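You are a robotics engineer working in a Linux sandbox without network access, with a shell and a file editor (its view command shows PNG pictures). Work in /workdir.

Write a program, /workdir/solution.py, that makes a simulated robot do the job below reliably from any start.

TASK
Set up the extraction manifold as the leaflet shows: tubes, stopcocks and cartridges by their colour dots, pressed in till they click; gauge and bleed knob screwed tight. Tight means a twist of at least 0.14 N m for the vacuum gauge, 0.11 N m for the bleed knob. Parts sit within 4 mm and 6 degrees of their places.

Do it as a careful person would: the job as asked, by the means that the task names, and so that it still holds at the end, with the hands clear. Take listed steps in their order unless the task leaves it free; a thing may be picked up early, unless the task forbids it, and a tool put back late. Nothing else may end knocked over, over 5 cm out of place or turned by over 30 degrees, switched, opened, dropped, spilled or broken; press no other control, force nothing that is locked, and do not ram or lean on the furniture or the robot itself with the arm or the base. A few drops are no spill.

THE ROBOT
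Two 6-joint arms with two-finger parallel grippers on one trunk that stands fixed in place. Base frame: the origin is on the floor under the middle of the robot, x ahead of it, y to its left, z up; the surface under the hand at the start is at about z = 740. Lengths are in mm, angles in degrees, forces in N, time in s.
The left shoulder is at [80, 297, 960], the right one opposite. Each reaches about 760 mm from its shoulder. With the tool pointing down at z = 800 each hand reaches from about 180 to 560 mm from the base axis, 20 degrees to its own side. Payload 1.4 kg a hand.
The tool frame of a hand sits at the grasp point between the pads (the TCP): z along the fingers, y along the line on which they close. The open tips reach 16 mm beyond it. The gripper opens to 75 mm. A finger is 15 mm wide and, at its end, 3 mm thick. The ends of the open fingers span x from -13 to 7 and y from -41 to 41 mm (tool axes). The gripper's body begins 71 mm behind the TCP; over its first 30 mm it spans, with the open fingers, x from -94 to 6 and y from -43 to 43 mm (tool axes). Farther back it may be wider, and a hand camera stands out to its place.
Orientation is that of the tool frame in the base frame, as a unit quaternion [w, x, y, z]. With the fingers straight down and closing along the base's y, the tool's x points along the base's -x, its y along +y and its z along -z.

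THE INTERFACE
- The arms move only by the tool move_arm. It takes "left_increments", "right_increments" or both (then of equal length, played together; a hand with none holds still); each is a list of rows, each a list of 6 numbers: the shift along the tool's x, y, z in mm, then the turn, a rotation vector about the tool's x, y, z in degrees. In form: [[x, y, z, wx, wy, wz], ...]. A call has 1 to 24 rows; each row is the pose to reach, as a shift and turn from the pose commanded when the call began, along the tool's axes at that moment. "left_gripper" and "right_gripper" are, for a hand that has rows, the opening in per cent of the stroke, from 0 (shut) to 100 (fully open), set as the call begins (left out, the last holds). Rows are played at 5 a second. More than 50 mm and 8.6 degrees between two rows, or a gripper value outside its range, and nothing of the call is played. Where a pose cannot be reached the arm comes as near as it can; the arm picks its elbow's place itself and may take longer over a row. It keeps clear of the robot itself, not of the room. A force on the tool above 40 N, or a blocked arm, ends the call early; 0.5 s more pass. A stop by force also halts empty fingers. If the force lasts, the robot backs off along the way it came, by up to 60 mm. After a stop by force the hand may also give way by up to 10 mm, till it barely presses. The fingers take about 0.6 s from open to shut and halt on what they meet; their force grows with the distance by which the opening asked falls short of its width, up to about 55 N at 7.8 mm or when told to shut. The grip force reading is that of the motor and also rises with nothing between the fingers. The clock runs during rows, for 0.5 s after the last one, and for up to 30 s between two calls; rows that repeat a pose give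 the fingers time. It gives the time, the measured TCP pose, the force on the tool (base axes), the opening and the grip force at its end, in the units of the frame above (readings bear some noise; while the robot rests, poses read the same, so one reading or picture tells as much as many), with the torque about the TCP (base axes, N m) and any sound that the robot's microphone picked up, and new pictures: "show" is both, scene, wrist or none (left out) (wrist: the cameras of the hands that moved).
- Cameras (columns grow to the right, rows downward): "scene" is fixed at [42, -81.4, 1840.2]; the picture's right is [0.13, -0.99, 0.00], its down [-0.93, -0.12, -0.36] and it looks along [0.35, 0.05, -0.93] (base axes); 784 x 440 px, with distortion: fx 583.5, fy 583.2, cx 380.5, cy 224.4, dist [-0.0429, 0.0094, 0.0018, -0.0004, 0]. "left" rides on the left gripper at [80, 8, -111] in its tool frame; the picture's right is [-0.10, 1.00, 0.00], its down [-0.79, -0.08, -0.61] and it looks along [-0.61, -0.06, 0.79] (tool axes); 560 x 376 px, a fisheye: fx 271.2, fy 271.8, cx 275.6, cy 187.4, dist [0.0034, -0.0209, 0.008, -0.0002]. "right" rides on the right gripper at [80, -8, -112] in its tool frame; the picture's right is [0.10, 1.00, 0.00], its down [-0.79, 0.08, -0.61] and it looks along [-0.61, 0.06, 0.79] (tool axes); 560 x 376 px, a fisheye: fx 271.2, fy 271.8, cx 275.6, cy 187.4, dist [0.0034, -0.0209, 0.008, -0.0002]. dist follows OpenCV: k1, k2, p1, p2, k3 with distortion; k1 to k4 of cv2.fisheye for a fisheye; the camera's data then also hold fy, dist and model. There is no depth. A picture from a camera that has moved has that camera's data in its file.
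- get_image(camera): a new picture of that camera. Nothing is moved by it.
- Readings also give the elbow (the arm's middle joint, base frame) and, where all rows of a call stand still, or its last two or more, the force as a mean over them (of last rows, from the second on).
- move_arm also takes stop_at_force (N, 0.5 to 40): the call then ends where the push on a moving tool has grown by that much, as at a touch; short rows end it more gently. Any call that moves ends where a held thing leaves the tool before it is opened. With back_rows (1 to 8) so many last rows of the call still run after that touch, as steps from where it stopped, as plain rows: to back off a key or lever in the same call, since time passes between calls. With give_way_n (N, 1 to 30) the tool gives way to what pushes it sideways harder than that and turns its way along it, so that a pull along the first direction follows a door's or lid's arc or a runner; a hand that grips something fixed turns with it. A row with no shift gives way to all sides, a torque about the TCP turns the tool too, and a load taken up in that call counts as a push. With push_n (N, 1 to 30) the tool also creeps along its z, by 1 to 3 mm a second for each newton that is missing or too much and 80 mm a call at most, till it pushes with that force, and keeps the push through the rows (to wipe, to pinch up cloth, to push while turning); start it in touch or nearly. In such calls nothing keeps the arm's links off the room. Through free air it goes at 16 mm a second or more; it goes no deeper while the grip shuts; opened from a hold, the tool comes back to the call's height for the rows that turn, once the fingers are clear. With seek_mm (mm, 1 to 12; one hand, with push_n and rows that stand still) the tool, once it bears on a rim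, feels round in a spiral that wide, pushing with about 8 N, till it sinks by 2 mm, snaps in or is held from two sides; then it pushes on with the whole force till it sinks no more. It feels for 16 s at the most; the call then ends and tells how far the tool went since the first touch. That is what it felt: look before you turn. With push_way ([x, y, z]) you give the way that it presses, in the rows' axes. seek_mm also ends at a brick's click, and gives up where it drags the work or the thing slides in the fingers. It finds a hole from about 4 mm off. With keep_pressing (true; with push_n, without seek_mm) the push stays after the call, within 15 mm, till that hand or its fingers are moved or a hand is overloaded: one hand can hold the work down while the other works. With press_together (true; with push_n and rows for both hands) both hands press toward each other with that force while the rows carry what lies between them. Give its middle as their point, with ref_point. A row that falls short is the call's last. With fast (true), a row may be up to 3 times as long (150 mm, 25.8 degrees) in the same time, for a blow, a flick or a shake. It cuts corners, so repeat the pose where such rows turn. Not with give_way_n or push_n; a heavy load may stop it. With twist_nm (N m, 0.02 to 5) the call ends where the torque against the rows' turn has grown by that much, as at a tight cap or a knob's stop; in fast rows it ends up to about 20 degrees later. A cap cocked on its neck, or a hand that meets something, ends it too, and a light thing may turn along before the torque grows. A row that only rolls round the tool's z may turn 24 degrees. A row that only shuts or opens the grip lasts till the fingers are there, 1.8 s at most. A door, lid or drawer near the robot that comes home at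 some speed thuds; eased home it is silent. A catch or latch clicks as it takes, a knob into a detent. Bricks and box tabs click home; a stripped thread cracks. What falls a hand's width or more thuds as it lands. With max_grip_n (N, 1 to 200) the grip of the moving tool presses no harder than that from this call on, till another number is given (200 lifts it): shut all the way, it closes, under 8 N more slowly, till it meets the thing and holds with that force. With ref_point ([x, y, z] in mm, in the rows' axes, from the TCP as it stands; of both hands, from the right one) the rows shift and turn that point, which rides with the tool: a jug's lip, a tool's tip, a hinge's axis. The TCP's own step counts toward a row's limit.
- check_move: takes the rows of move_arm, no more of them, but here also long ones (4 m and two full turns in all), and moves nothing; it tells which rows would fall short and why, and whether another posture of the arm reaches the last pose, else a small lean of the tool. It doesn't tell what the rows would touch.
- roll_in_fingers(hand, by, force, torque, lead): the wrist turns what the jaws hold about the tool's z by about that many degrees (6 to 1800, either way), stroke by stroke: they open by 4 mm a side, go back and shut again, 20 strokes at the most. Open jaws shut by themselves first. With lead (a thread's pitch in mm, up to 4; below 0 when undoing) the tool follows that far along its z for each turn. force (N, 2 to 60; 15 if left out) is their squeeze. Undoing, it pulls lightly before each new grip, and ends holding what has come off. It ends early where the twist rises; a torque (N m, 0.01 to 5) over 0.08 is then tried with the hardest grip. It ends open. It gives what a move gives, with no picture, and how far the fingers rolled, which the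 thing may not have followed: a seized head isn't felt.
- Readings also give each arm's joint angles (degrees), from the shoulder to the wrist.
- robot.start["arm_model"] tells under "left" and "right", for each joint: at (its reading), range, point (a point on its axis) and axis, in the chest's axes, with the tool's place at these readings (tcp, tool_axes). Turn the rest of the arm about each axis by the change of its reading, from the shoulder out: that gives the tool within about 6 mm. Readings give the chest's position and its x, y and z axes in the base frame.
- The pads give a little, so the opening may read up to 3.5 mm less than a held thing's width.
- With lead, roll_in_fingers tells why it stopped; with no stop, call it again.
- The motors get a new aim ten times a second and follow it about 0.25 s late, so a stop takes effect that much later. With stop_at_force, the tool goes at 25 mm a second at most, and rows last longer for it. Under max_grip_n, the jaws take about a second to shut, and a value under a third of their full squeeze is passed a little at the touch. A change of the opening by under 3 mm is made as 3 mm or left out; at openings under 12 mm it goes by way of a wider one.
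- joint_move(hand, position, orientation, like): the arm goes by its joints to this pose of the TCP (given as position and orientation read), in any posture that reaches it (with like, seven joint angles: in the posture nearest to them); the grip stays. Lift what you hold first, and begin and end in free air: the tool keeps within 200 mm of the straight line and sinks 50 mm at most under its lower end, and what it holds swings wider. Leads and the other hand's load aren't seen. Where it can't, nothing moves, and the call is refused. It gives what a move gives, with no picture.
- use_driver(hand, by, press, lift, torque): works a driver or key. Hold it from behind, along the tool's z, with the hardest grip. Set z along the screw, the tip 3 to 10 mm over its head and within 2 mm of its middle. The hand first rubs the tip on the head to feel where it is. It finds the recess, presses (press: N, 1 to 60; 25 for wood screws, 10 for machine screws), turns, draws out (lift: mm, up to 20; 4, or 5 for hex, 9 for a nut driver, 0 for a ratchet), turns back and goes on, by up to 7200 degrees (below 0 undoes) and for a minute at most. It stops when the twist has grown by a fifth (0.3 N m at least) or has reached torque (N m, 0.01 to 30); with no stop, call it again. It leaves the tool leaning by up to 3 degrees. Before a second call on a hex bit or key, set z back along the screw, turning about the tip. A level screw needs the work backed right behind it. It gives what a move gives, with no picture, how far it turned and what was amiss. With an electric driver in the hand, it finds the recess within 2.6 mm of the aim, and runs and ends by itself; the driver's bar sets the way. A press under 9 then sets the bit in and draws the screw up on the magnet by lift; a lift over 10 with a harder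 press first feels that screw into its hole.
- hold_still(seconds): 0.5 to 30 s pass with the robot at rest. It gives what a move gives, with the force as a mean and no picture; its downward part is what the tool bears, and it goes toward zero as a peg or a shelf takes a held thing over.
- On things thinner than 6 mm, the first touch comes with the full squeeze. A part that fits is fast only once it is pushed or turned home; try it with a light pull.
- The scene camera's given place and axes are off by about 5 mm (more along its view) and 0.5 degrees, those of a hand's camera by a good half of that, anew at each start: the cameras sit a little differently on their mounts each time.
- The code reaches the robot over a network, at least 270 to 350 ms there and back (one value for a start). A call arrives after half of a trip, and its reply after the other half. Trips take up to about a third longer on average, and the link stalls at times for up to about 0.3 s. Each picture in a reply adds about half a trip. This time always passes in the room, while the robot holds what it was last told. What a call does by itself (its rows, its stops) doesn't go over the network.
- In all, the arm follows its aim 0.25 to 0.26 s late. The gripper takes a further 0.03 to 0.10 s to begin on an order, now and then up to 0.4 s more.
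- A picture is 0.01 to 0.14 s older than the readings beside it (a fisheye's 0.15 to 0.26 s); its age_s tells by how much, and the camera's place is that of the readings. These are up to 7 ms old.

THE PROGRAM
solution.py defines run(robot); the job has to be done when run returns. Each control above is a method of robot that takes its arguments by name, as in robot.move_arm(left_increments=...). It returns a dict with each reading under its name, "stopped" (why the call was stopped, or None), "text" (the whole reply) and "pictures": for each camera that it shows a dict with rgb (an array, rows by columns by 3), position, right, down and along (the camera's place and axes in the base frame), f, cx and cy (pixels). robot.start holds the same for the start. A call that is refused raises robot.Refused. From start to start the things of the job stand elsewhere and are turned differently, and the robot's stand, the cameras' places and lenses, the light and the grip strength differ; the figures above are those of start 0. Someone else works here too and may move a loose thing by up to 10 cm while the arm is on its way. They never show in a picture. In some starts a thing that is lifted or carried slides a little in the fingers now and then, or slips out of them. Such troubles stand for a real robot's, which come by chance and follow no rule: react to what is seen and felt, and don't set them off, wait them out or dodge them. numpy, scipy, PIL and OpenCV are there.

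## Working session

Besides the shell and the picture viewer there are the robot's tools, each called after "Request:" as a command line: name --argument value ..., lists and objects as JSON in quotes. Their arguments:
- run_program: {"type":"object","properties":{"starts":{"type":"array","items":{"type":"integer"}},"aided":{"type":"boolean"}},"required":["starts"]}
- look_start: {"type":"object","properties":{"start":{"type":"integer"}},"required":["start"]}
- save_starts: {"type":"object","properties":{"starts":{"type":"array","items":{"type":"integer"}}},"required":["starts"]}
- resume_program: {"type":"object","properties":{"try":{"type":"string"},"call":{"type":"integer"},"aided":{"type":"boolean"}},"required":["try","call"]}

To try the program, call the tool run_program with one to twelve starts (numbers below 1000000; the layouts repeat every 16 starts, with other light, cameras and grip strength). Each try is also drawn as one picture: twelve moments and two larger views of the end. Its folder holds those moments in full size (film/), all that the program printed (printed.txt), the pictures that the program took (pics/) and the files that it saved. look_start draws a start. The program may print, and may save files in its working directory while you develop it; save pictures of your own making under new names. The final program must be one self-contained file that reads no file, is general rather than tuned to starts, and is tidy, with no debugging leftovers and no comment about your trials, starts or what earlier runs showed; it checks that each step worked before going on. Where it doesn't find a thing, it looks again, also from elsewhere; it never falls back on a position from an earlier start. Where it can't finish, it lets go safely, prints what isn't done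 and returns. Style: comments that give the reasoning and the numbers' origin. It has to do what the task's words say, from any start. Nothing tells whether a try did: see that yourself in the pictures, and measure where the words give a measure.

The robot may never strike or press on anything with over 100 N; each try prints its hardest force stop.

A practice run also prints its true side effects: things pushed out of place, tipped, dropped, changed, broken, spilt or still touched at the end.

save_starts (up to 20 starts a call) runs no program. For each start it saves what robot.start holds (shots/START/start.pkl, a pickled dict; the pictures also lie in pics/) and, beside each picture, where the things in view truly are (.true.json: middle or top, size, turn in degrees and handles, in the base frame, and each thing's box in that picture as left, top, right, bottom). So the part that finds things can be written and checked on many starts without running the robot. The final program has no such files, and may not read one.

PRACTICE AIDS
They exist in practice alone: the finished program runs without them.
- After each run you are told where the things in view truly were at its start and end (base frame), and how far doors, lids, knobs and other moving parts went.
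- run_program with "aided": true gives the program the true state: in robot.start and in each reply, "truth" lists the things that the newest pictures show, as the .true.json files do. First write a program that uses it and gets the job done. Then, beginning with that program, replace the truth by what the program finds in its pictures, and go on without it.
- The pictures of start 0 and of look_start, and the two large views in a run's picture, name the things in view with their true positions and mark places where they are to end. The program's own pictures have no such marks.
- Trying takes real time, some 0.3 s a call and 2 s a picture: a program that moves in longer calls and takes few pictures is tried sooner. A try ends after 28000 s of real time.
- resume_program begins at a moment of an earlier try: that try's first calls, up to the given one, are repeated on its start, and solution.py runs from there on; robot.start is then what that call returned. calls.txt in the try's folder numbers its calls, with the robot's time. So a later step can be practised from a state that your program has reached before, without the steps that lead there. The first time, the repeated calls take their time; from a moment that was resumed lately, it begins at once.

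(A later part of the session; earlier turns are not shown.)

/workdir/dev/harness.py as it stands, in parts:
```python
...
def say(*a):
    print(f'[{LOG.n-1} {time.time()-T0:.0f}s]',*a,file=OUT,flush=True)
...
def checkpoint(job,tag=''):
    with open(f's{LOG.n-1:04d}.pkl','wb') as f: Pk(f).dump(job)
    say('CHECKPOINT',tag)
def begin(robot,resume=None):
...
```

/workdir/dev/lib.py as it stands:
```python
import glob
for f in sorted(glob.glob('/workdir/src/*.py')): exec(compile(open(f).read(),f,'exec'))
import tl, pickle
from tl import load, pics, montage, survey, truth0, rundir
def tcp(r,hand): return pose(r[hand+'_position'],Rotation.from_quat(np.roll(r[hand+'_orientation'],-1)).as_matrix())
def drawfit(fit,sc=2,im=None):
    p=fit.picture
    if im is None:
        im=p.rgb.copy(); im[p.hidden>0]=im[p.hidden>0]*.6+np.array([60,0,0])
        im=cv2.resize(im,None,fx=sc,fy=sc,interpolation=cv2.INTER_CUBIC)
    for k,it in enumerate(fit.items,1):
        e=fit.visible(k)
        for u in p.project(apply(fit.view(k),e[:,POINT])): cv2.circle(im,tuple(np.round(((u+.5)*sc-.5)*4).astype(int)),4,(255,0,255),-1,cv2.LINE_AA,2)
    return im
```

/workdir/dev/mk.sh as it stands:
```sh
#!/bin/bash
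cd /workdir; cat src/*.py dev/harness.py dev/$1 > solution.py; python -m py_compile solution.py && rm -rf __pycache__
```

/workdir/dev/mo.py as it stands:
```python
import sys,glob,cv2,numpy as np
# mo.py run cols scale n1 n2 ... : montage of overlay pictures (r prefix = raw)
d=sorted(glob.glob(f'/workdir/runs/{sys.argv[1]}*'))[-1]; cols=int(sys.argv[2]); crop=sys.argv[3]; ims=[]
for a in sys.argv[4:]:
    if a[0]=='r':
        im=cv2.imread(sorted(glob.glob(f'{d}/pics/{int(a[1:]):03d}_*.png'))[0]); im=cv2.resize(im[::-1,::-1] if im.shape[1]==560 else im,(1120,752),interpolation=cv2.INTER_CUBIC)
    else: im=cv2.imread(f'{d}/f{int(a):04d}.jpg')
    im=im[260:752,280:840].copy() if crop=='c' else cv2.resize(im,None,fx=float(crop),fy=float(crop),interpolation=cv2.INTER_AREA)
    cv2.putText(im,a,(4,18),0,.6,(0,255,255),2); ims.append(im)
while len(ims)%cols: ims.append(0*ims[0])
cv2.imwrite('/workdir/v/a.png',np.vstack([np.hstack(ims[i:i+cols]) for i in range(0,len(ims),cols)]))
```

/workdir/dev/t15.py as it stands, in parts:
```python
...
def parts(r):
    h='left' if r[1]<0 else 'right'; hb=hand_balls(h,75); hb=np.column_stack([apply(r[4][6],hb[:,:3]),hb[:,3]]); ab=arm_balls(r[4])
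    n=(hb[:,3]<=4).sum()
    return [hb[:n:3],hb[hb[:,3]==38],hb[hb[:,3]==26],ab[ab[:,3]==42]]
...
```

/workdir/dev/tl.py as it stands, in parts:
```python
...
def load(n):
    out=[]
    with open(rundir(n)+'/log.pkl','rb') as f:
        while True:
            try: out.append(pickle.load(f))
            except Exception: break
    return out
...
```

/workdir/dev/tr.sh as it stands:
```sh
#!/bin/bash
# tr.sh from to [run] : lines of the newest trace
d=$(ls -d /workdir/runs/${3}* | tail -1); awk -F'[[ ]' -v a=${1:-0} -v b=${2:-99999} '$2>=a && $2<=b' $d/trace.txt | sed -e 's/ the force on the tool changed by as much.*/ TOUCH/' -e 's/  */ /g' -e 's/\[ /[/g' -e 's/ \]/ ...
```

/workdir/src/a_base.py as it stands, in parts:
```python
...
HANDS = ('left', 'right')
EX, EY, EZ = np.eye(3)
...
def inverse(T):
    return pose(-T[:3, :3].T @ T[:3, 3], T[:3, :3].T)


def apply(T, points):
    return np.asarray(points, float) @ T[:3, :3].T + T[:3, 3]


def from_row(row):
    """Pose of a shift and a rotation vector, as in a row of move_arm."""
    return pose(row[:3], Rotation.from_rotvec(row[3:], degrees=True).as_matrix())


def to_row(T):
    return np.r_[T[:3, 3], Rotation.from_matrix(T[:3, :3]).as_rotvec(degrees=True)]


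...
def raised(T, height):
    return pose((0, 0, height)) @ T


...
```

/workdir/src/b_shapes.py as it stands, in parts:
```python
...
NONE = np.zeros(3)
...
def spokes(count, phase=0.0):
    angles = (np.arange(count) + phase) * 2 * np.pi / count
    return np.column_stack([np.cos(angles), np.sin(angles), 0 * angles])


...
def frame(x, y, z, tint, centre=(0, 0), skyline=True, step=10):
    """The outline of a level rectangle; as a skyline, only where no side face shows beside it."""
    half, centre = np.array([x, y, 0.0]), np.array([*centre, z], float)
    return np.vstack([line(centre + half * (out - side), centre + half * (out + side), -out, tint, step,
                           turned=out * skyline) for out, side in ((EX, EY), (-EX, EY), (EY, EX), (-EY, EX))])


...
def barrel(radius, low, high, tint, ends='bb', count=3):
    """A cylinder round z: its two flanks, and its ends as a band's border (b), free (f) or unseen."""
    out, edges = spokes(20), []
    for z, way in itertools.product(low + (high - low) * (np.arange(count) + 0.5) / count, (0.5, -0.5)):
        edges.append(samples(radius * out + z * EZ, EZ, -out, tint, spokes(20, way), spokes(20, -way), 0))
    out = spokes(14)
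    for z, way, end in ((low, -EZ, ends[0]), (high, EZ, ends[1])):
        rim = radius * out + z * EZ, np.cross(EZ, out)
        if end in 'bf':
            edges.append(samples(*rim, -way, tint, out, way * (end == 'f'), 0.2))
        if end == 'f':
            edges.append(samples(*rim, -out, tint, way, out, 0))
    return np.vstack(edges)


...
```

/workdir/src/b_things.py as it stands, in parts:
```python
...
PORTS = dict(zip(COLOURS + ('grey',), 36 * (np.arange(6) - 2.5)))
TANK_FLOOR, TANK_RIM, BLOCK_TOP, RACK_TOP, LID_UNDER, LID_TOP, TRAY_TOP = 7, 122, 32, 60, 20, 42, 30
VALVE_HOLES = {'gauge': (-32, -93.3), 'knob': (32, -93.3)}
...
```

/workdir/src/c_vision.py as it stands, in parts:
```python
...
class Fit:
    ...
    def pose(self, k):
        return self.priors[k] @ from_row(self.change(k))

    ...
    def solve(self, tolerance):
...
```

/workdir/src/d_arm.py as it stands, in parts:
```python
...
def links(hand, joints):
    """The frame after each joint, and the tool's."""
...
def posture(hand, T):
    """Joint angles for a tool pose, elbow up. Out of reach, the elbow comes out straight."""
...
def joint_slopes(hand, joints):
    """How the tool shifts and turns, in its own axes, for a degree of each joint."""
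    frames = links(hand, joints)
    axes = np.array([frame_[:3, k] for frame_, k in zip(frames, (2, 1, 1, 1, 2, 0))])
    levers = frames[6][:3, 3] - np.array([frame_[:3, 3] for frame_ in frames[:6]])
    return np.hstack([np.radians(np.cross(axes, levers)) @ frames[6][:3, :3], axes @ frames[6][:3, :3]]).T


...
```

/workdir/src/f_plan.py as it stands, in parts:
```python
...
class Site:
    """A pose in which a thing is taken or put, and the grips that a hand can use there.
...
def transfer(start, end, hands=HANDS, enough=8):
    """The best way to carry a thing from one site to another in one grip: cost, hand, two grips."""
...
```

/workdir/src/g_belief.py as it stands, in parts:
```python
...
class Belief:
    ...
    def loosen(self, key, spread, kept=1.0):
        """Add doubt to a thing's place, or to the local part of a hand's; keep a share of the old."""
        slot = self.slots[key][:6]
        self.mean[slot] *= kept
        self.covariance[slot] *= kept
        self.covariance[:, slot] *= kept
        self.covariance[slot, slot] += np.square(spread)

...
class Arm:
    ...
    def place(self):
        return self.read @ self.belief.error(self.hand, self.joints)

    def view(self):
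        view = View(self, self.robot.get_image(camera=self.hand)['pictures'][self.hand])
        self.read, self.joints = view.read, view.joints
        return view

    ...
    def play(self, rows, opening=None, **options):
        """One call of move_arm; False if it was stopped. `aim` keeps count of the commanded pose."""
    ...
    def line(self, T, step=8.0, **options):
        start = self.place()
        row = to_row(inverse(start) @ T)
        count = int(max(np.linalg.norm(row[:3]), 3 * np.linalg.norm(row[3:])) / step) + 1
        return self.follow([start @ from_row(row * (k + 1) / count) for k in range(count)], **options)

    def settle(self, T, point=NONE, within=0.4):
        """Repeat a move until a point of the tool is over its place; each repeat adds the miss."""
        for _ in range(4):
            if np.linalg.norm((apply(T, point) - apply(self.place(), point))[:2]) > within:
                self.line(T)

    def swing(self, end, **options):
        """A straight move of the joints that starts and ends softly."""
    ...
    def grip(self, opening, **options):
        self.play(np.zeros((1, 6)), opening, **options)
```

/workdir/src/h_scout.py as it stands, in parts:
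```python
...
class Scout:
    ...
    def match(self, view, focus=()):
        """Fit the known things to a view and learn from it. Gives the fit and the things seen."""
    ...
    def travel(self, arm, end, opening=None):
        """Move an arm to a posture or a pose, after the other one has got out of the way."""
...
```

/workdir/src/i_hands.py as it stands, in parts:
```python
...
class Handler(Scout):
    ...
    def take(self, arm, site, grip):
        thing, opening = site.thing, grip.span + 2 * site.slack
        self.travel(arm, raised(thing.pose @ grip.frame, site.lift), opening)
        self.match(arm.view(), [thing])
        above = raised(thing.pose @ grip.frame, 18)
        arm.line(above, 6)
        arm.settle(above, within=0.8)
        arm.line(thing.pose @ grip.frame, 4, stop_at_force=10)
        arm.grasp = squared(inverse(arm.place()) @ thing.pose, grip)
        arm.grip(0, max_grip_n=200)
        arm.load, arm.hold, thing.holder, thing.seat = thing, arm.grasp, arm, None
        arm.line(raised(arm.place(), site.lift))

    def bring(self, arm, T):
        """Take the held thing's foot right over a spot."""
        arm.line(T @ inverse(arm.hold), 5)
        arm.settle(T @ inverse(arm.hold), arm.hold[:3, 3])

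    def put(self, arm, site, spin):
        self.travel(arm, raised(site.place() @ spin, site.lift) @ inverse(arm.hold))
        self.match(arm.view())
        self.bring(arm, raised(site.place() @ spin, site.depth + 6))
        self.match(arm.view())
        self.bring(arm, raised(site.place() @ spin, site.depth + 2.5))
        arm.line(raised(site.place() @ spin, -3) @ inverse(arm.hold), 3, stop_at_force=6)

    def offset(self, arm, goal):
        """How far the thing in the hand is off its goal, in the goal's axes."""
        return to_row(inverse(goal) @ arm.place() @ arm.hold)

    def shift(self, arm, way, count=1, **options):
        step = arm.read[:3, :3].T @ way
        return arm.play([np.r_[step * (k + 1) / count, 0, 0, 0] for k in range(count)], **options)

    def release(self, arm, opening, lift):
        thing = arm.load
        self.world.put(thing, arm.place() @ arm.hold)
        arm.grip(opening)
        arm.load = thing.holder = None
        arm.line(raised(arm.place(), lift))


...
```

View /workdir/v/a.png

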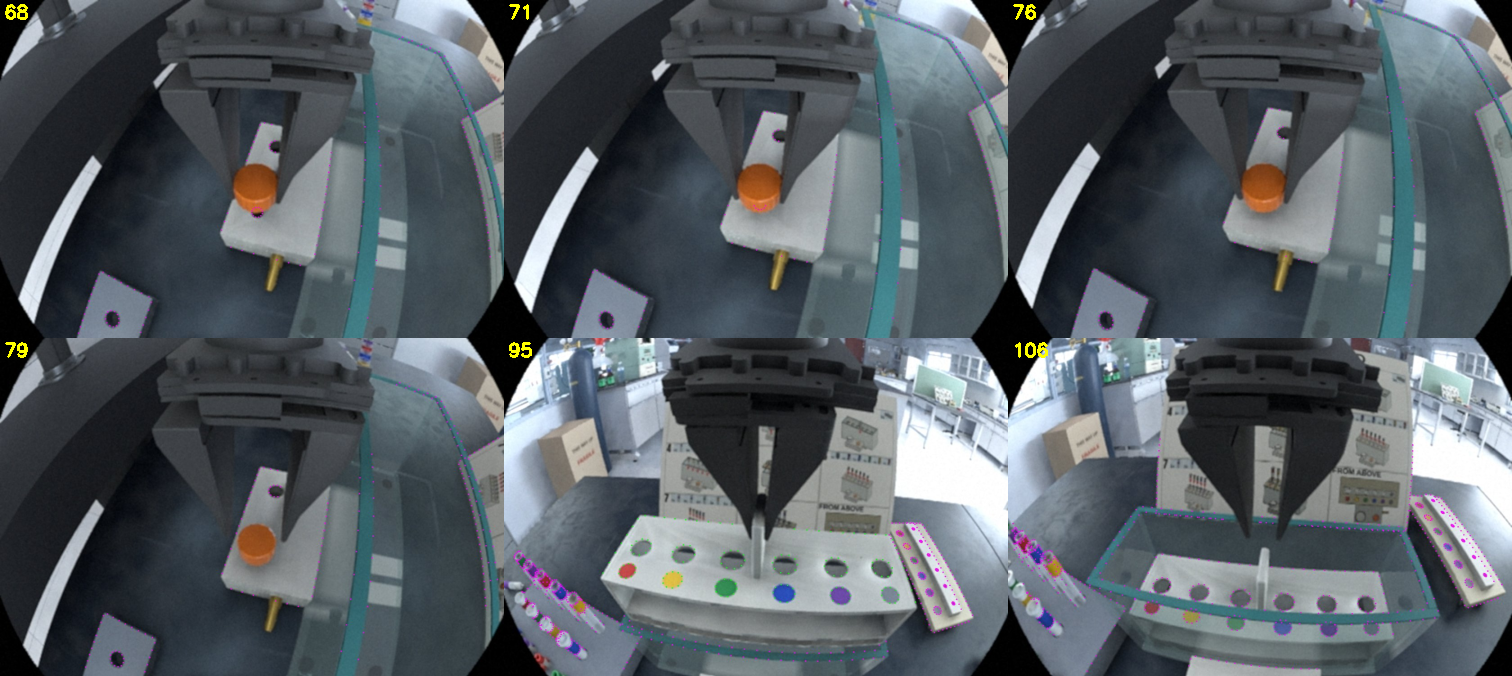

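View /workdir/runs/017_start1/film.png

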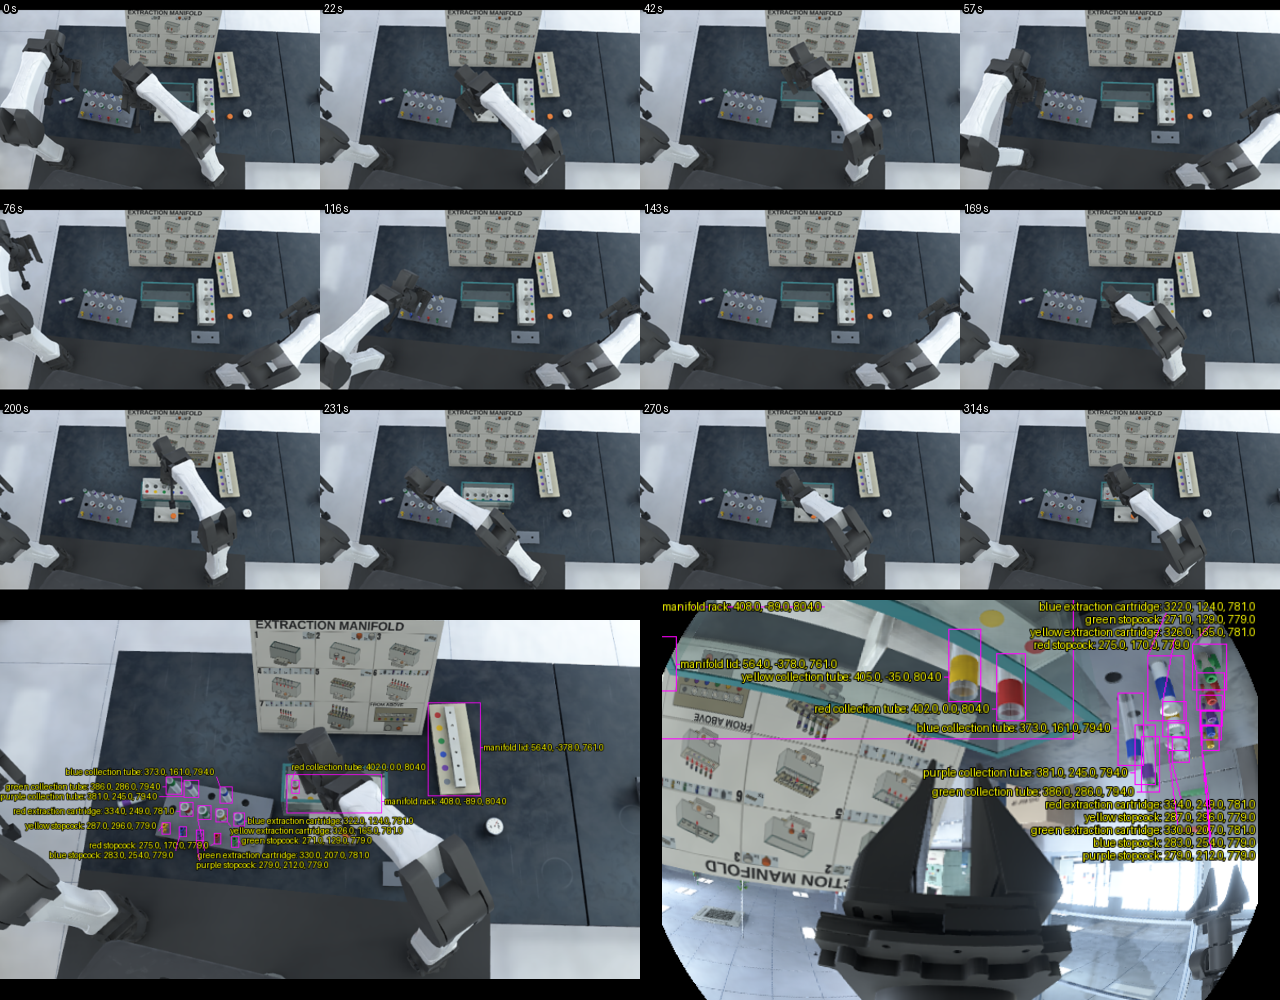

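```bash
cd /workdir/dev && cat > t17.py <<'E'
from lib import *
np.set_printoptions(precision=2,suppress=True,linewidth=200)
def calls(run):
    f=open(glob.glob(f'/workdir/runs/{run}*/log.pkl')[0],'rb')
    while True:
        try: yield pickle.load(f)
        except EOFError: return
def wrench(o,h): return np.r_[o[h+'_wrist_force'],o[h+'_ft_torque']]
def tau(h,q,o):
    R=links(h,q)[6][:3,:3]; J=joint_slopes(h,q); w=wrench(o,h)
    return J[:3].T@(R.T@w[:3])/1000*57.3+J[3:].T@(R.T@w[3:])
if __name__=='__main__':
  X=[];Y=[]
  for run in sys.argv[1:]:
    aim={}
    for n,name,kw,o in calls(run):
        for h in HANDS:
            if h+'_position' not in o: continue
            T=tcp(o,h)
            if h not in aim: aim[h]=T
            if name=='move_arm' and h+'_increments' in kw:
                aim[h]=aim[h]@from_row(np.array(kw[h+'_increments'][-1]))
                if o['stopped'] or 'push_n' in kw or 'out of reach' in o['text']: aim[h]=T; continue
                q=posture(h,T); d=np.linalg.solve(joint_slopes(h,q),to_row(inverse(T)@aim[h])); t=tau(h,q,o)
                if np.linalg.norm(wrench(o,h)[:3])<2.5 and np.abs(wrench(o,h)[3:]).max()<.12: aim[h]=aim[h]@from_row(.3*to_row(inverse(aim[h])@T))
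                else: X.append(t); Y.append(d)
                if np.linalg.norm(wrench(o,h)[:3])>12: print(run,n,wrench(o,h),d,t)
  X=np.array(X);Y=np.array(Y)
  for j in range(6):
    a=np.polyfit(X[:,j],Y[:,j],1); print(j,len(X),'deg/Nm',-a[0].round(3),'k',(-57.3/a[0]).round(0),'range',X[:,j].std().round(2),'res',(Y[:,j]-np.polyval(a,X[:,j])).std().round(2))
E
sed -i '1a import sys' t17.py; python t17.py 003 004 016 017
```

```text
017 128 [-7.1  -6.4  20.2  -0.25  0.19 -0.02] [-0.03  1.19 -0.05 -0.62 -0.08  0.07] [-0.07 -7.44 -3.01 -0.1  -0.06 -0.02]
017 149 [-11.8   -7.8   25.8   -0.24   0.3    0.  ] [-0.11  1.18  0.52 -1.57  0.06 -0.08] [ 0.43 -8.68 -2.88  0.26 -0.03 -0.04]
0 69 deg/Nm 0.093 k 614.0 range 0.35 res 0.13
1 69 deg/Nm 0.118 k 486.0 range 1.46 res 0.2
2 69 deg/Nm 0.089 k 641.0 range 0.98 res 0.19
3 69 deg/Nm -0.032 k -1767.0 range 0.32 res 0.5
4 69 deg/Nm 2.624 k 22.0 range 0.14 res 0.53
5 69 deg/Nm 5.496 k 10.0 range 0.13 res 0.32
```

```bash
cd /workdir && cat > dev/x5.py <<'E'
def run(robot):
    robot,job=begin(robot,('015',278)); w=job.world; t=w.gauge; arm=job.arms['right']
    arm.grip(0,max_grip_n=200); base=arm.aim; q=posture('right',base); J=joint_slopes('right',q)
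    for j,a in enumerate((.4,.6,.8,3,3,4)):
        for s in (.5,1,0,-.5,-1,0):
            dq=np.zeros(6); dq[j]=a*s; T=links('right',q+dq)[6]
            r=to_row(inverse(arm.aim)@T); arm.play([r/2,r,r])
E
dev/mk.sh x5.py
```

```text
(no output)
```

Request:
resume_program --try "015_start1" --call 278

```text
start 1: the program ran to its end; ended at 583 s after 37 calls; force stops 0; side effects: spe gauge is still touched; picture: runs/018_start1/film.png
truly, at the start (base frame, mm): manifold rack middle [404.0, -276.0, 794.0], turned 4.0 degrees; manifold lid middle [564.0, -378.0, 761.0], turned -172.0 degrees; red collection tube middle [377.0, 203.0, 794.0], turned -95.0 degrees; yellow collection tube middle [369.0, 119.0, 794.0], turned -95.0 degrees; green collection tube middle [385.0, 286.0, 794.0], turned -95.0 degrees; blue collection tube middle [373.0, 161.0, 794.0], turned -95.0 degrees; purple collection tube middle [381.0, 245.0, 794.0], turned -95.0 degrees; red stopcock middle [275.0, 170.0, 779.0], turned -95.0 degrees; red extraction cartridge middle [334.0, 249.0, 781.0], turned -95.0 degrees; yellow stopcock middle [287.0, 296.0, 779.0], turned -95.0 degrees; yellow extraction cartridge middle [326.0, 166.0, 781.0], turned -95.0 degrees; green stopcock middle [271.0, 129.0, 779.0], turned -95.0 degrees; green extraction cartridge middle [330.0, 207.0, 781.0], turned -95.0 degrees; blue stopcock middle [283.0, 254.0, 779.0], turned -95.0 degrees; blue extraction cartridge middle [322.0, 124.0, 781.0], turned -95.0 degrees; purple stopcock middle [279.0, 212.0, 779.0], turned -95.0 degrees
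truly, at the end (base frame, mm): manifold rack middle [404.0, -276.0, 794.0], turned 4.0 degrees; manifold lid middle [564.0, -378.0, 761.0], turned -172.0 degrees; red collection tube middle [377.0, 203.0, 794.0], turned -95.0 degrees; yellow collection tube middle [369.0, 119.0, 794.0], turned -95.0 degrees; green collection tube middle [385.0, 286.0, 794.0], turned -95.0 degrees; blue collection tube middle [373.0, 161.0, 794.0], turned -95.0 degrees; purple collection tube middle [381.0, 245.0, 794.0], turned -95.0 degrees; red stopcock middle [275.0, 170.0, 779.0], turned -95.0 degrees; red extraction cartridge middle [334.0, 249.0, 781.0], turned -95.0 degrees; yellow stopcock middle [287.0, 296.0, 779.0], turned -95.0 degrees; yellow extraction cartridge middle [326.0, 166.0, 781.0], turned -95.0 degrees; green stopcock middle [271.0, 129.0, 779.0], turned -95.0 degrees; green extraction cartridge middle [330.0, 207.0, 781.0], turned -95.0 degrees; blue stopcock middle [283.0, 254.0, 779.0], turned -95.0 degrees; blue extraction cartridge middle [322.0, 124.0, 781.0], turned -95.0 degrees; purple stopcock middle [279.0, 212.0, 779.0], turned -95.0 degrees
```

```bash
cd /workdir/dev && cat > t18.py <<'E'
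from t17 import *
h='right'; aim=None; X=[];Y=[]
for n,name,kw,o in calls('018'):
    T=tcp(o,h)
    if aim is None: aim=T
    if name=='move_arm':
        aim=aim@from_row(np.array(kw[h+'_increments'][-1])); q=posture(h,T)
        d=posture(h,aim)-q; t=tau(h,q,o); X.append(t); Y.append(d)
        if n%6 in(2,5): print(n,wrench(o,h),d,t,o['stopped'])
X=np.array(X);Y=np.array(Y)
for j in range(6):
    a=np.polyfit(X[:,j],Y[:,j],1); print(j,len(X),'deg/Nm',-a[0].round(3),'k',(-57.3/a[0]).round(0),'range',X[:,j].std().round(2),'res',(Y[:,j]-np.polyval(a,X[:,j])).std().round(2))
E
python t18.py
```

```text
281 [ 1.   -1.2   1.   -0.04  0.26  0.07] [-0.02  0.14 -0.08  0.06 -0.4  -0.16] [-0.46 -0.11 -0.1   0.05 -0.08  0.11] None
284 [-5.4  -0.3   2.9  -0.18 -0.34 -0.24] [-0.33  0.09  0.16 -0.39 -0.1   0.  ] [ 0.95 -0.34  1.13  0.2   0.42  0.02] None
287 [-6.7  -8.9   9.8  -0.14 -0.34 -0.18] [-0.07  0.12 -0.1   0.87  0.33 -0.2 ] [-0.82 -1.66  1.74  0.05  0.23 -0.06] None
290 [ 4.1   2.9  -3.3   0.07  0.29  0.25] [-0.03 -0.54  0.18 -0.39  0.25  0.28] [ 0.01  0.46 -1.08 -0.15 -0.11 -0.01] None
293 [ 4.4   4.4   0.6   0.12  0.06 -0.07] [ 0.11 -0.03  0.53  0.56  0.02 -0.12] [ 0.   -1.14 -2.57 -1.09 -0.08 -0.01] None
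296 [-8.8  -8.1   5.9  -0.15 -0.57 -0.2 ] [ 0.05  0.01 -0.09 -1.35  0.61  0.58] [-0.16 -0.42  2.99  0.7   0.27 -0.13] None
299 [ 3.5  -0.2   3.5  -0.04  0.31  0.16] [-0.15 -0.2  -0.11  3.26  0.08  0.  ] [-0.71 -1.27 -1.7  -0.71 -0.08  0.02] None
302 [-1.   -2.   -0.3  -0.06  0.03  0.08] [-0.18  0.01  0.05 -2.83 -0.11 -0.13] [-0.19  0.44  0.87  0.41 -0.04 -0.01] None
305 [-0.9  -2.1   3.2   0.07  0.1   0.18] [-0.16  0.02  0.04 -0.06  2.46 -0.14] [-0.14 -0.66  0.07 -0.1   0.29  0.02] None
308 [ 2.1   3.7  -5.9   0.08 -0.19 -0.14] [-0.02 -0.06  0.03  0.11 -2.42  0.09] [ 0.29  1.06 -0.37  0.04 -0.37 -0.11] None
311 [-1.6  -2.6   2.4  -0.15 -0.61  0.18] [-0.17  0.02  0.05 -0.15 -0.15  3.57] [-0.09 -0.79  0.09 -0.36 -0.04 -0.6 ] None
314 [ 2.7   2.1   0.2   0.01  0.6  -0.24] [ 0.05  0.05 -0.08 -0.01  0.1  -3.51] [-0.35 -0.08 -0.9  -0.08 -0.13  0.53] None
0 37 deg/Nm 0.009 k 6262.0 range 0.4 res 0.11
1 37 deg/Nm 0.051 k 1131.0 range 0.54 res 0.16
2 37 deg/Nm 0.042 k 1364.0 range 1.12 res 0.14
3 37 deg/Nm 1.204 k 48.0 range 0.36 res 0.76
4 37 deg/Nm -2.281 k -25.0 range 0.17 res 0.57
5 37 deg/Nm 5.543 k 10.0 range 0.16 res 0.38
```

```bash
cd /workdir && python - <<'E'
def sub(f,a,b,n=1):
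    s=open(f).read(); assert s.count(a)>=1,(f,a); open(f,'w').write(s.replace(a,b,n))
sub('src/b_things.py','TRAY_TOP = 7, 122','TRAY_TOP = 10, 122')
sub('src/b_shapes.py','    out = spokes(14)\n','    out = spokes(14 if radius < 9 else 26)\n')
sub('src/i_hands.py','''        above = raised(thing.pose @ grip.frame, 18)
        arm.line(above, 6)
        arm.settle(above, within=0.8)
''','''        arm.line(raised(thing.pose @ grip.frame, 18), 6)
''')
sub('src/i_hands.py','''    def bring(self, arm, T):
        """Take the held thing's foot right over a spot."""
        arm.line(T @ inverse(arm.hold), 5)
        arm.settle(T @ inverse(arm.hold), arm.hold[:3, 3])

    def put(self, arm, site, spin):
        self.travel(arm, raised(site.place() @ spin, site.lift) @ inverse(arm.hold))
        self.match(arm.view())
        self.bring(arm, raised(site.place() @ spin, site.depth + 6))
        self.match(arm.view())
        self.bring(arm, raised(site.place() @ spin, site.depth + 2.5))
        arm.line(raised(site.place() @ spin, -3) @ inverse(arm.hold), 3, stop_at_force=6)
''','''    def put(self, arm, site, spin):
        def at(height):
            return raised(site.place() @ spin, height) @ inverse(arm.hold)

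        self.travel(arm, at(site.lift))
        self.match(arm.view())
        arm.line(at(site.depth + 8), 3)
        self.match(arm.view())
        arm.line(at(site.depth + 4.5), 2)
        arm.line(at(site.depth + 2), 2)
        arm.line(at(-4), 2 if site.depth < 30 else 4, stop_at_force=6)
''')
sub('src/g_belief.py','''    def settle(self, T, point=NONE, within=0.4):
        """Repeat a move until a point of the tool is over its place; each repeat adds the miss."""
        for _ in range(4):
            if np.linalg.norm((apply(T, point) - apply(self.place(), point))[:2]) > within:
                self.line(T)

''','')
E
cat > dev/x6.py <<'E'
def step(job,t,seat,local,depth,press=0,s1=5,s2=2.5):
    w=job.world; a=Site(w,t,None,t.pose,26 if t.kind in('tube','cartridge') and t.seat else 8,s1); b=Site(w,t,seat,local,depth,s2); way=transfer(a,b)
    say('STEP',t.name,way and (way[1],way[2].key,way[2].azimuth,way[3].azimuth))
    if not way: return
    _,h,g1,g2=way; arm=job.arms[h]; spin=g2.frame@inverse(g1.frame)
    job.take(arm,a,g1); job.put(arm,b,spin); say('off',job.offset(arm,b.place()@spin)); job.match(arm.view()); checkpoint(job)
    if press:
        aim=arm.aim
        if job.shift(arm,-14*EZ,20,stop_at_force=press): arm.play([to_row(inverse(arm.aim)@raised(arm.read,0))])
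        say('off',job.offset(arm,b.place()@spin)); job.match(arm.view()); say('off',job.offset(arm,b.place()@spin))
    job.release(arm,g2.span+2*s2,b.lift if t.kind!='rack' else 50)
    if t.kind in('rack','lid'):
        w.put(t,b.place()); job.belief.loosen(t,(1,1,1,.1,.1,.3),0)
    else: t.pose=b.place()@spin; t.seat=seat
    job.match(arm.view()); checkpoint(job)
def run(robot):
    robot,job=begin(robot,('017',153)); w=job.world
    try:
        a=job.arms['right']; a.aim=a.read
        step(job,w.lid,w.tank,pose((0,0,102)),20,0,8,5); say(to_row(inverse(w.tank.pose)@w.lid.pose))
        for t in w.parts['stopcock'][:3]: step(job,t,w.lid,pose((PORTS[t.colour],0,34)),8,28,4,2.5)
        step(job,w.plug,w.lid,pose((90,0,34)),8,28,4,2.5)
    except Exception: traceback.print_exc(file=sys.stdout)
E
dev/mk.sh x6.py
```

```text
(no output)
```

Request:
resume_program --try "017_start1" --call 153

```text
start 1: the program ran to its end; ended at 537 s after 117 calls; force stops 0; side effects: none; picture: runs/019_start1/film.png
truly, at the start (base frame, mm): manifold rack middle [404.0, -276.0, 794.0], turned 4.0 degrees; manifold lid middle [564.0, -378.0, 761.0], turned -172.0 degrees; red collection tube middle [377.0, 203.0, 794.0], turned -95.0 degrees; yellow collection tube middle [369.0, 119.0, 794.0], turned -95.0 degrees; green collection tube middle [385.0, 286.0, 794.0], turned -95.0 degrees; blue collection tube middle [373.0, 161.0, 794.0], turned -95.0 degrees; purple collection tube middle [381.0, 245.0, 794.0], turned -95.0 degrees; red stopcock middle [275.0, 170.0, 779.0], turned -95.0 degrees; red extraction cartridge middle [334.0, 249.0, 781.0], turned -95.0 degrees; yellow stopcock middle [287.0, 296.0, 779.0], turned -95.0 degrees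; yellow extraction cartridge middle [326.0, 166.0, 781.0], turned -95.0 degrees; green stopcock middle [271.0, 129.0, 779.0], turned -95.0 degrees; green extraction cartridge middle [330.0, 207.0, 781.0], turned -95.0 degrees; blue stopcock middle [283.0, 254.0, 779.0], turned -95.0 degrees; blue extraction cartridge middle [322.0, 124.0, 781.0], turned -95.0 degrees; purple stopcock middle [279.0, 212.0, 779.0], turned -95.0 degrees
truly, at the end (base frame, mm): manifold rack middle [408.0, -89.0, 804.0], turned -86.0 degrees; manifold lid middle [406.0, -88.0, 865.0], turned -86.0 degrees; green collection tube middle [385.0, 286.0, 794.0], turned -95.0 degrees; blue collection tube middle [373.0, 161.0, 794.0], turned -95.0 degrees; purple collection tube middle [381.0, 244.0, 794.0], turned -95.0 degrees; red stopcock middle [396.0, 1.0, 896.0], turned -86.0 degrees; red extraction cartridge middle [334.0, 249.0, 781.0], turned -95.0 degrees; yellow stopcock middle [399.0, -35.0, 896.0], turned -84.0 degrees; yellow extraction cartridge middle [326.0, 165.0, 781.0], turned -95.0 degrees; green stopcock middle [401.0, -71.0, 896.0], turned -86.0 degrees; green extraction cartridge middle [330.0, 207.0, 781.0], turned -95.0 degrees; blue stopcock middle [283.0, 254.0, 779.0], turned -95.0 degrees; blue extraction cartridge middle [322.0, 124.0, 781.0], turned -95.0 degrees; purple stopcock middle [279.0, 212.0, 779.0], turned -95.0 degrees; purple extraction cartridge middle [355.0, 397.0, 749.0], turned -66.0 degrees; blanking stopper middle [412.0, -178.0, 891.0], turned -146.0 degrees
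```

```bash
cd /workdir/dev && W=270 ./tr.sh 153 300 019 | sed -e 's/ T \[[^]]*\]//' | grep -v CHECK | grep -E "STEP|off|look|stop_at|open: 0|^\[[0-9]+ [0-9]+s\] \[" | head -90
```

```text
[153 184s] STEP lid (right, (180, 15, 0), 0, 0)
[156 190s] look r d [-1.3 0.4 -1.2 -0. -0. -0.] lid:131/87 leaflet:44/100
[158 192s] r 5 d [0. 0.9 -19.6] err [-0. 0.2 -0.7] 0.3 at [565.4 -377.8 787.7] F [0.5 -0.2 1.] gap 40.0 {stop_at_force: 10}
[159 194s] r 1 d [0.1 -0.3 -0.1] err [0.1 -0.1 -0.8] 0.2 at [565.5 -378.1 787.6] F [-1.1 0.1 -0.1] gap 23.8 {max_grip_n: 200, open: 0.0}
[164 207s] look r d [1.4 -0.4 1. -0. 0.2 0.2] tray:47/58 leaflet:38/95 lid:89/77 HELD [0.4 0.2 0.3 0.2 0. 0.1]
[166 210s] look r d [-0.2 -0.3 0.1 0. -0. -0.1] tank:16/73 leaflet:37/95 lid:90/78 HELD [0.4 0.2 0.3 0.3 -0. 0.1]
[169 218s] r 14 d [0.8 1.2 -24.2] err [0.4 1. 2.6] 0.4 at [408.4 -89.3 890.2] F [2. 1.6 0.2] gap 23.8 {stop_at_force: 6} stopped in row 14 (right hand): TOUCH
[169 218s] off [-1.1 0.5 -1.4 0. 0.1 0.4]
[170 219s] look r d [0. 0.4 -0.4 0. 0. -0.] tank:14/56 tray:48/66 leaflet:38/95 lid:88/76 HELD [0.3 0.2 0.3 0.2 -0.1 0.1]
[173 223s] look r d [0.4 0.4 0.5 -0. 0.1 0.] lid:122/85 tank:30/88 tray:163/82 leaflet:37/95
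[173 223s] [-1.1 0.3 101.9 0. 0. 0.3]
[173 224s] STEP red stopcock (left, (15, 29, 7, 7), 70, 70)
[179 237s] look l d [-0.8 -0.1 -0.3 0. 0.2 0.2] tray:306/92 tank:56/93 lid:9/56 stand:76/97
[181 240s] l 5 d [1.3 -0.7 -16.1] err [0.1 -0.7 1.] 0.3 at [276.8 169.3 798.4] F [-0.3 1. -0.1] gap 19.6 {stop_at_force: 10}
[182 242s] l 1 d [-0.1 -0.1 -0.3] err [0. -0.8 0.7] 0.4 at [276.7 169.2 798.1] F [-0.7 0.5 7.1] gap 10.1 {max_grip_n: 200, open: 0.0}
[186 255s] look l d [-1.1 2.1 -0.2 -0.1 -0.1 -0.2] lid:152/83 tank:31/91 leaflet:51/77 stand:24/100 HELD? 0 0.0
[188 259s] look l d [0.6 -0.3 0.9 0. -0.1 0.] lid:144/80 tank:39/91 tray:36/88 stand:23/100 HELD? 0 0.0
[191 267s] l 7 d [-0.9 -0.4 -6.8] err [-1.5 -0.3 5.8] 0.5 at [398. 1.6 915.3] F [-0.1 1.1 -0.1] gap 10.1 {stop_at_force: 6} stopped in row 7 (left hand): TOUCH
[191 267s] off [0.1 -1.2 1.8 0.5 0.2 -0.1]
[192 269s] look l d [0. 0.2 -0.1 -0. -0.1 0.] lid:135/79 tank:41/91 tray:38/86 stand:22/100 HELD? 0 0.0
[193 280s] l 20 d [-0.1 1.1 -3.7] err [-0. 1.2 10.6] 0.3 at [398. 3. 912.] F [0. 0.5 17.9] gap 10.1 {stop_at_force: 28} heard: snap
[194 283s] off [-1.3 -0.2 0.9 0.6 -0.1 -0.1]
[195 284s] look l d [0.2 -0.6 -0.1 -0. -0. 0.1] lid:122/72 tank:41/91 tray:37/84 stand:22/100 HELD? 0 0.0
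[195 284s] off [-0.8 -0.8 0.9 0.7 -0. -0.2]
[198 289s] look l d [0.5 -0.7 -0.1 -0. 0.1 0.1] lid:163/82 tank:33/89 leaflet:49/82 stand:31/100
[198 290s] STEP yellow stopcock (left, (15, 29, 7, 8), 80, 80)
[201 296s] look l d [0.1 -0.3 0.1 -0. 0.1 0.3] lid:48/96 tank:55/92 tray:255/93
[203 298s] l 5 d [-2.3 -0.2 -17.6] err [-1.6 0.8 -0.1] 0.4 at [286.2 296.6 797.6] F [-0.3 1.1 0.5] gap 20.2 {stop_at_force: 10}
[204 300s] l 1 d [0.1 -0.2 -0.2] err [-1.5 0.6 -0.3] 0.4 at [286.3 296.4 797.3] F [0. -0.6 0.9] gap 10.4 {max_grip_n: 200, open: 0.0}
[209 315s] look l d [-1.4 1.3 1.1 -0. 0.3 -0.2] lid:177/83 tank:21/91 tray:54/86 leaflet:54/83 HELD? 0 0.0
[211 319s] look l d [0.5 0.3 0.5 -0. -0.1 0.] lid:163/78 tank:21/88 tray:51/85 HELD? 0 0.0
[214 326s] l 8 d [-1. 0.1 -8.8] err [-0.9 0.4 6.9] 0.4 at [399.3 -33.7 915.5] F [0.9 -0.5 -0.4] gap 10.4 {stop_at_force: 6} stopped in row 7 (left hand): TOUCH
[214 326s] off [-0.4 -0.6 2.9 0.3 -0.1 0.1]
[215 327s] look l d [0.1 0.1 -0.2 0. -0.1 0.] lid:159/80 rack:23/74 tank:22/88 tray:53/88 HELD? 0 0.0
[216 336s] l 20 d [-0. 0.8 -4.7] err [0. 0.6 9.4] 0.7 at [399.1 -33. 911.] F [-2.4 2.4 14.4] gap 10.4 {stop_at_force: 28} heard: snap
[217 338s] off [-1.5 0.9 0.2 1. -0.7 0.2]
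[218 339s] look l d [0.7 -1.3 -0.6 0.1 -0. 0.1] lid:152/77 rack:26/76 tank:22/88 tray:48/86 HELD? 0 0.0
[218 340s] off [-0.2 -0.3 1.2 1.1 -0.7 0.1]
[221 344s] look l d [0.2 0.5 0. -0. -0. -0.] lid:189/83 tank:21/91 tray:51/85
[221 345s] STEP green stopcock (right, (15, 29, 7, 11), 110, 110)
[227 358s] look r d [-0.4 -2. 1.9 -0.1 -0.1 0.1] tray:174/90 lid:63/84 tank:40/82 leaflet:9/60
[229 360s] r 5 d [-0.8 -0.5 -17.4] err [-0. -0.3 0.9] 0.3 at [272.5 127.2 798.1] F [0.3 -0.7 -0.4] gap 19.6 {stop_at_force: 10}
[230 361s] r 1 d [0.3 0.5 -1.] err [0.3 0.2 -0.1] 0.2 at [272.8 127.7 797.2] F [0.2 1.8 2.1] gap 10.3 {max_grip_n: 200, open: 0.0}
[235 376s] look r d [0. 0.3 -1. 0. -0.1 -0.1] lid:179/82 tray:325/86 tank:11/100 leaflet:48/89 HELD? 0 0.0
[237 380s] look r d [-0.3 -0.2 0.6 0.1 0. 0.1] lid:179/83 tray:312/83 tank:13/100 HELD? 0 0.0
[240 388s] r 7 d [2.3 -0.4 -8.9] err [0.9 -0.2 4.5] 0.2 at [405.7 -70.9 914.] F [-0.4 0.3 2.] gap 10.3 {stop_at_force: 6} stopped in row 7 (right hand): TOUCH
[240 388s] off [0.3 0.9 0.5 0. -0. 0.2]
[241 389s] look r d [-0.1 0.5 -0.2 -0. 0. -0.] lid:164/81 tray:307/81 tank:14/100 HELD? 0 0.0
[242 401s] r 20 d [-1.2 -0.4 -3.7] err [-1. -0.3 10.4] 0.6 at [404.5 -70.7 910.6] F [-2.7 -1.4 19.6] gap 10.3 {stop_at_force: 28} heard: snap
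[243 403s] off [-0.9 0.2 -1. 0.8 0.3 0.4]
[244 405s] look r d [-0.4 -0.5 -0.4 0. -0.1 0.1] lid:154/76 tray:308/81 tank:13/100 HELD? 0 0.0
[244 405s] off [-0.1 1. -0.4 0.9 0.4 0.2]
[247 410s] look r d [0.6 -0. 0.5 0. 0. -0.] lid:193/82 tray:321/85 tank:10/100 leaflet:46/92
[247 412s] STEP plug (right, (5, 20, 9), 160, 100)
[251 419s] look r d [0.2 -1.5 2. -0.1 0.1 0.2] tray:43/98 rack:22/58 leaflet:20/74
[253 421s] r 5 d [1.7 -0.9 -18.2] err [0.9 -0.4 0.5] 0.1 at [271. 84.4 790.9] F [0.7 0.5 0.2] gap 20.3 {stop_at_force: 10}
[254 422s] r 1 d [-0.1 0.1 0.1] err [0.8 -0.3 0.6] 0.1 at [270.9 84.5 791.] F [0.8 0.4 1.9] gap 11.3 {max_grip_n: 200, open: 0.0}
[258 431s] look r d [-0.2 0.7 -0.3 -0. -0.1 -0.1] lid:195/86 tank:47/98 tray:276/81 leaflet:51/94 HELD? 0 0.0
[260 435s] look r d [-0.1 -0.6 0.1 -0. -0. 0.1] lid:201/87 tank:48/98 tray:222/76 leaflet:50/93 HELD? 0 0.0
[263 440s] r 7 d [-0.6 0.9 -7.7] err [-0.5 0.4 5.9] 0.2 at [413.8 -177.2 908.1] F [-0.8 -0.6 -0.5] gap 11.3 {stop_at_force: 6} stopped in row 7 (right hand): TOUCH
[263 440s] off [0.2 -0.7 1.9 -0.1 0. 0.2]
[264 442s] look r d [0.3 -0.4 0.2 0.1 -0. 0.] lid:196/88 tank:49/98 tray:197/73 leaflet:46/92 HELD? 0 0.0
[265 450s] r 20 d [-1.5 -0.7 -3.9] err [-0.4 -0.8 10.3] 0.4 at [413.1 -178.5 904.2] F [0. 0.4 20.8] gap 11.3 {stop_at_force: 28} heard: snap
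[266 452s] off [1. 0.5 -0.6 0.3 0.5 0.1]
[267 453s] look r d [-0.6 0.6 -0.8 -0. 0. -0.] lid:192/87 tank:48/98 tray:199/75 leaflet:46/92 HELD? 0 0.0
[267 453s] off [-0.5 0.3 0.4 0.1 0.6 0.2]
[270 458s] look r d [0.5 0.4 0.9 0. 0. -0.1] lid:200/83 tank:47/98 tray:256/80 leaflet:51/94
```

```bash
cd /workdir/dev && python mo.py 019 3 c 188 211 237 260 270 166; cp ../v/a.png ../v/b.png
```

```text
(no output)
```

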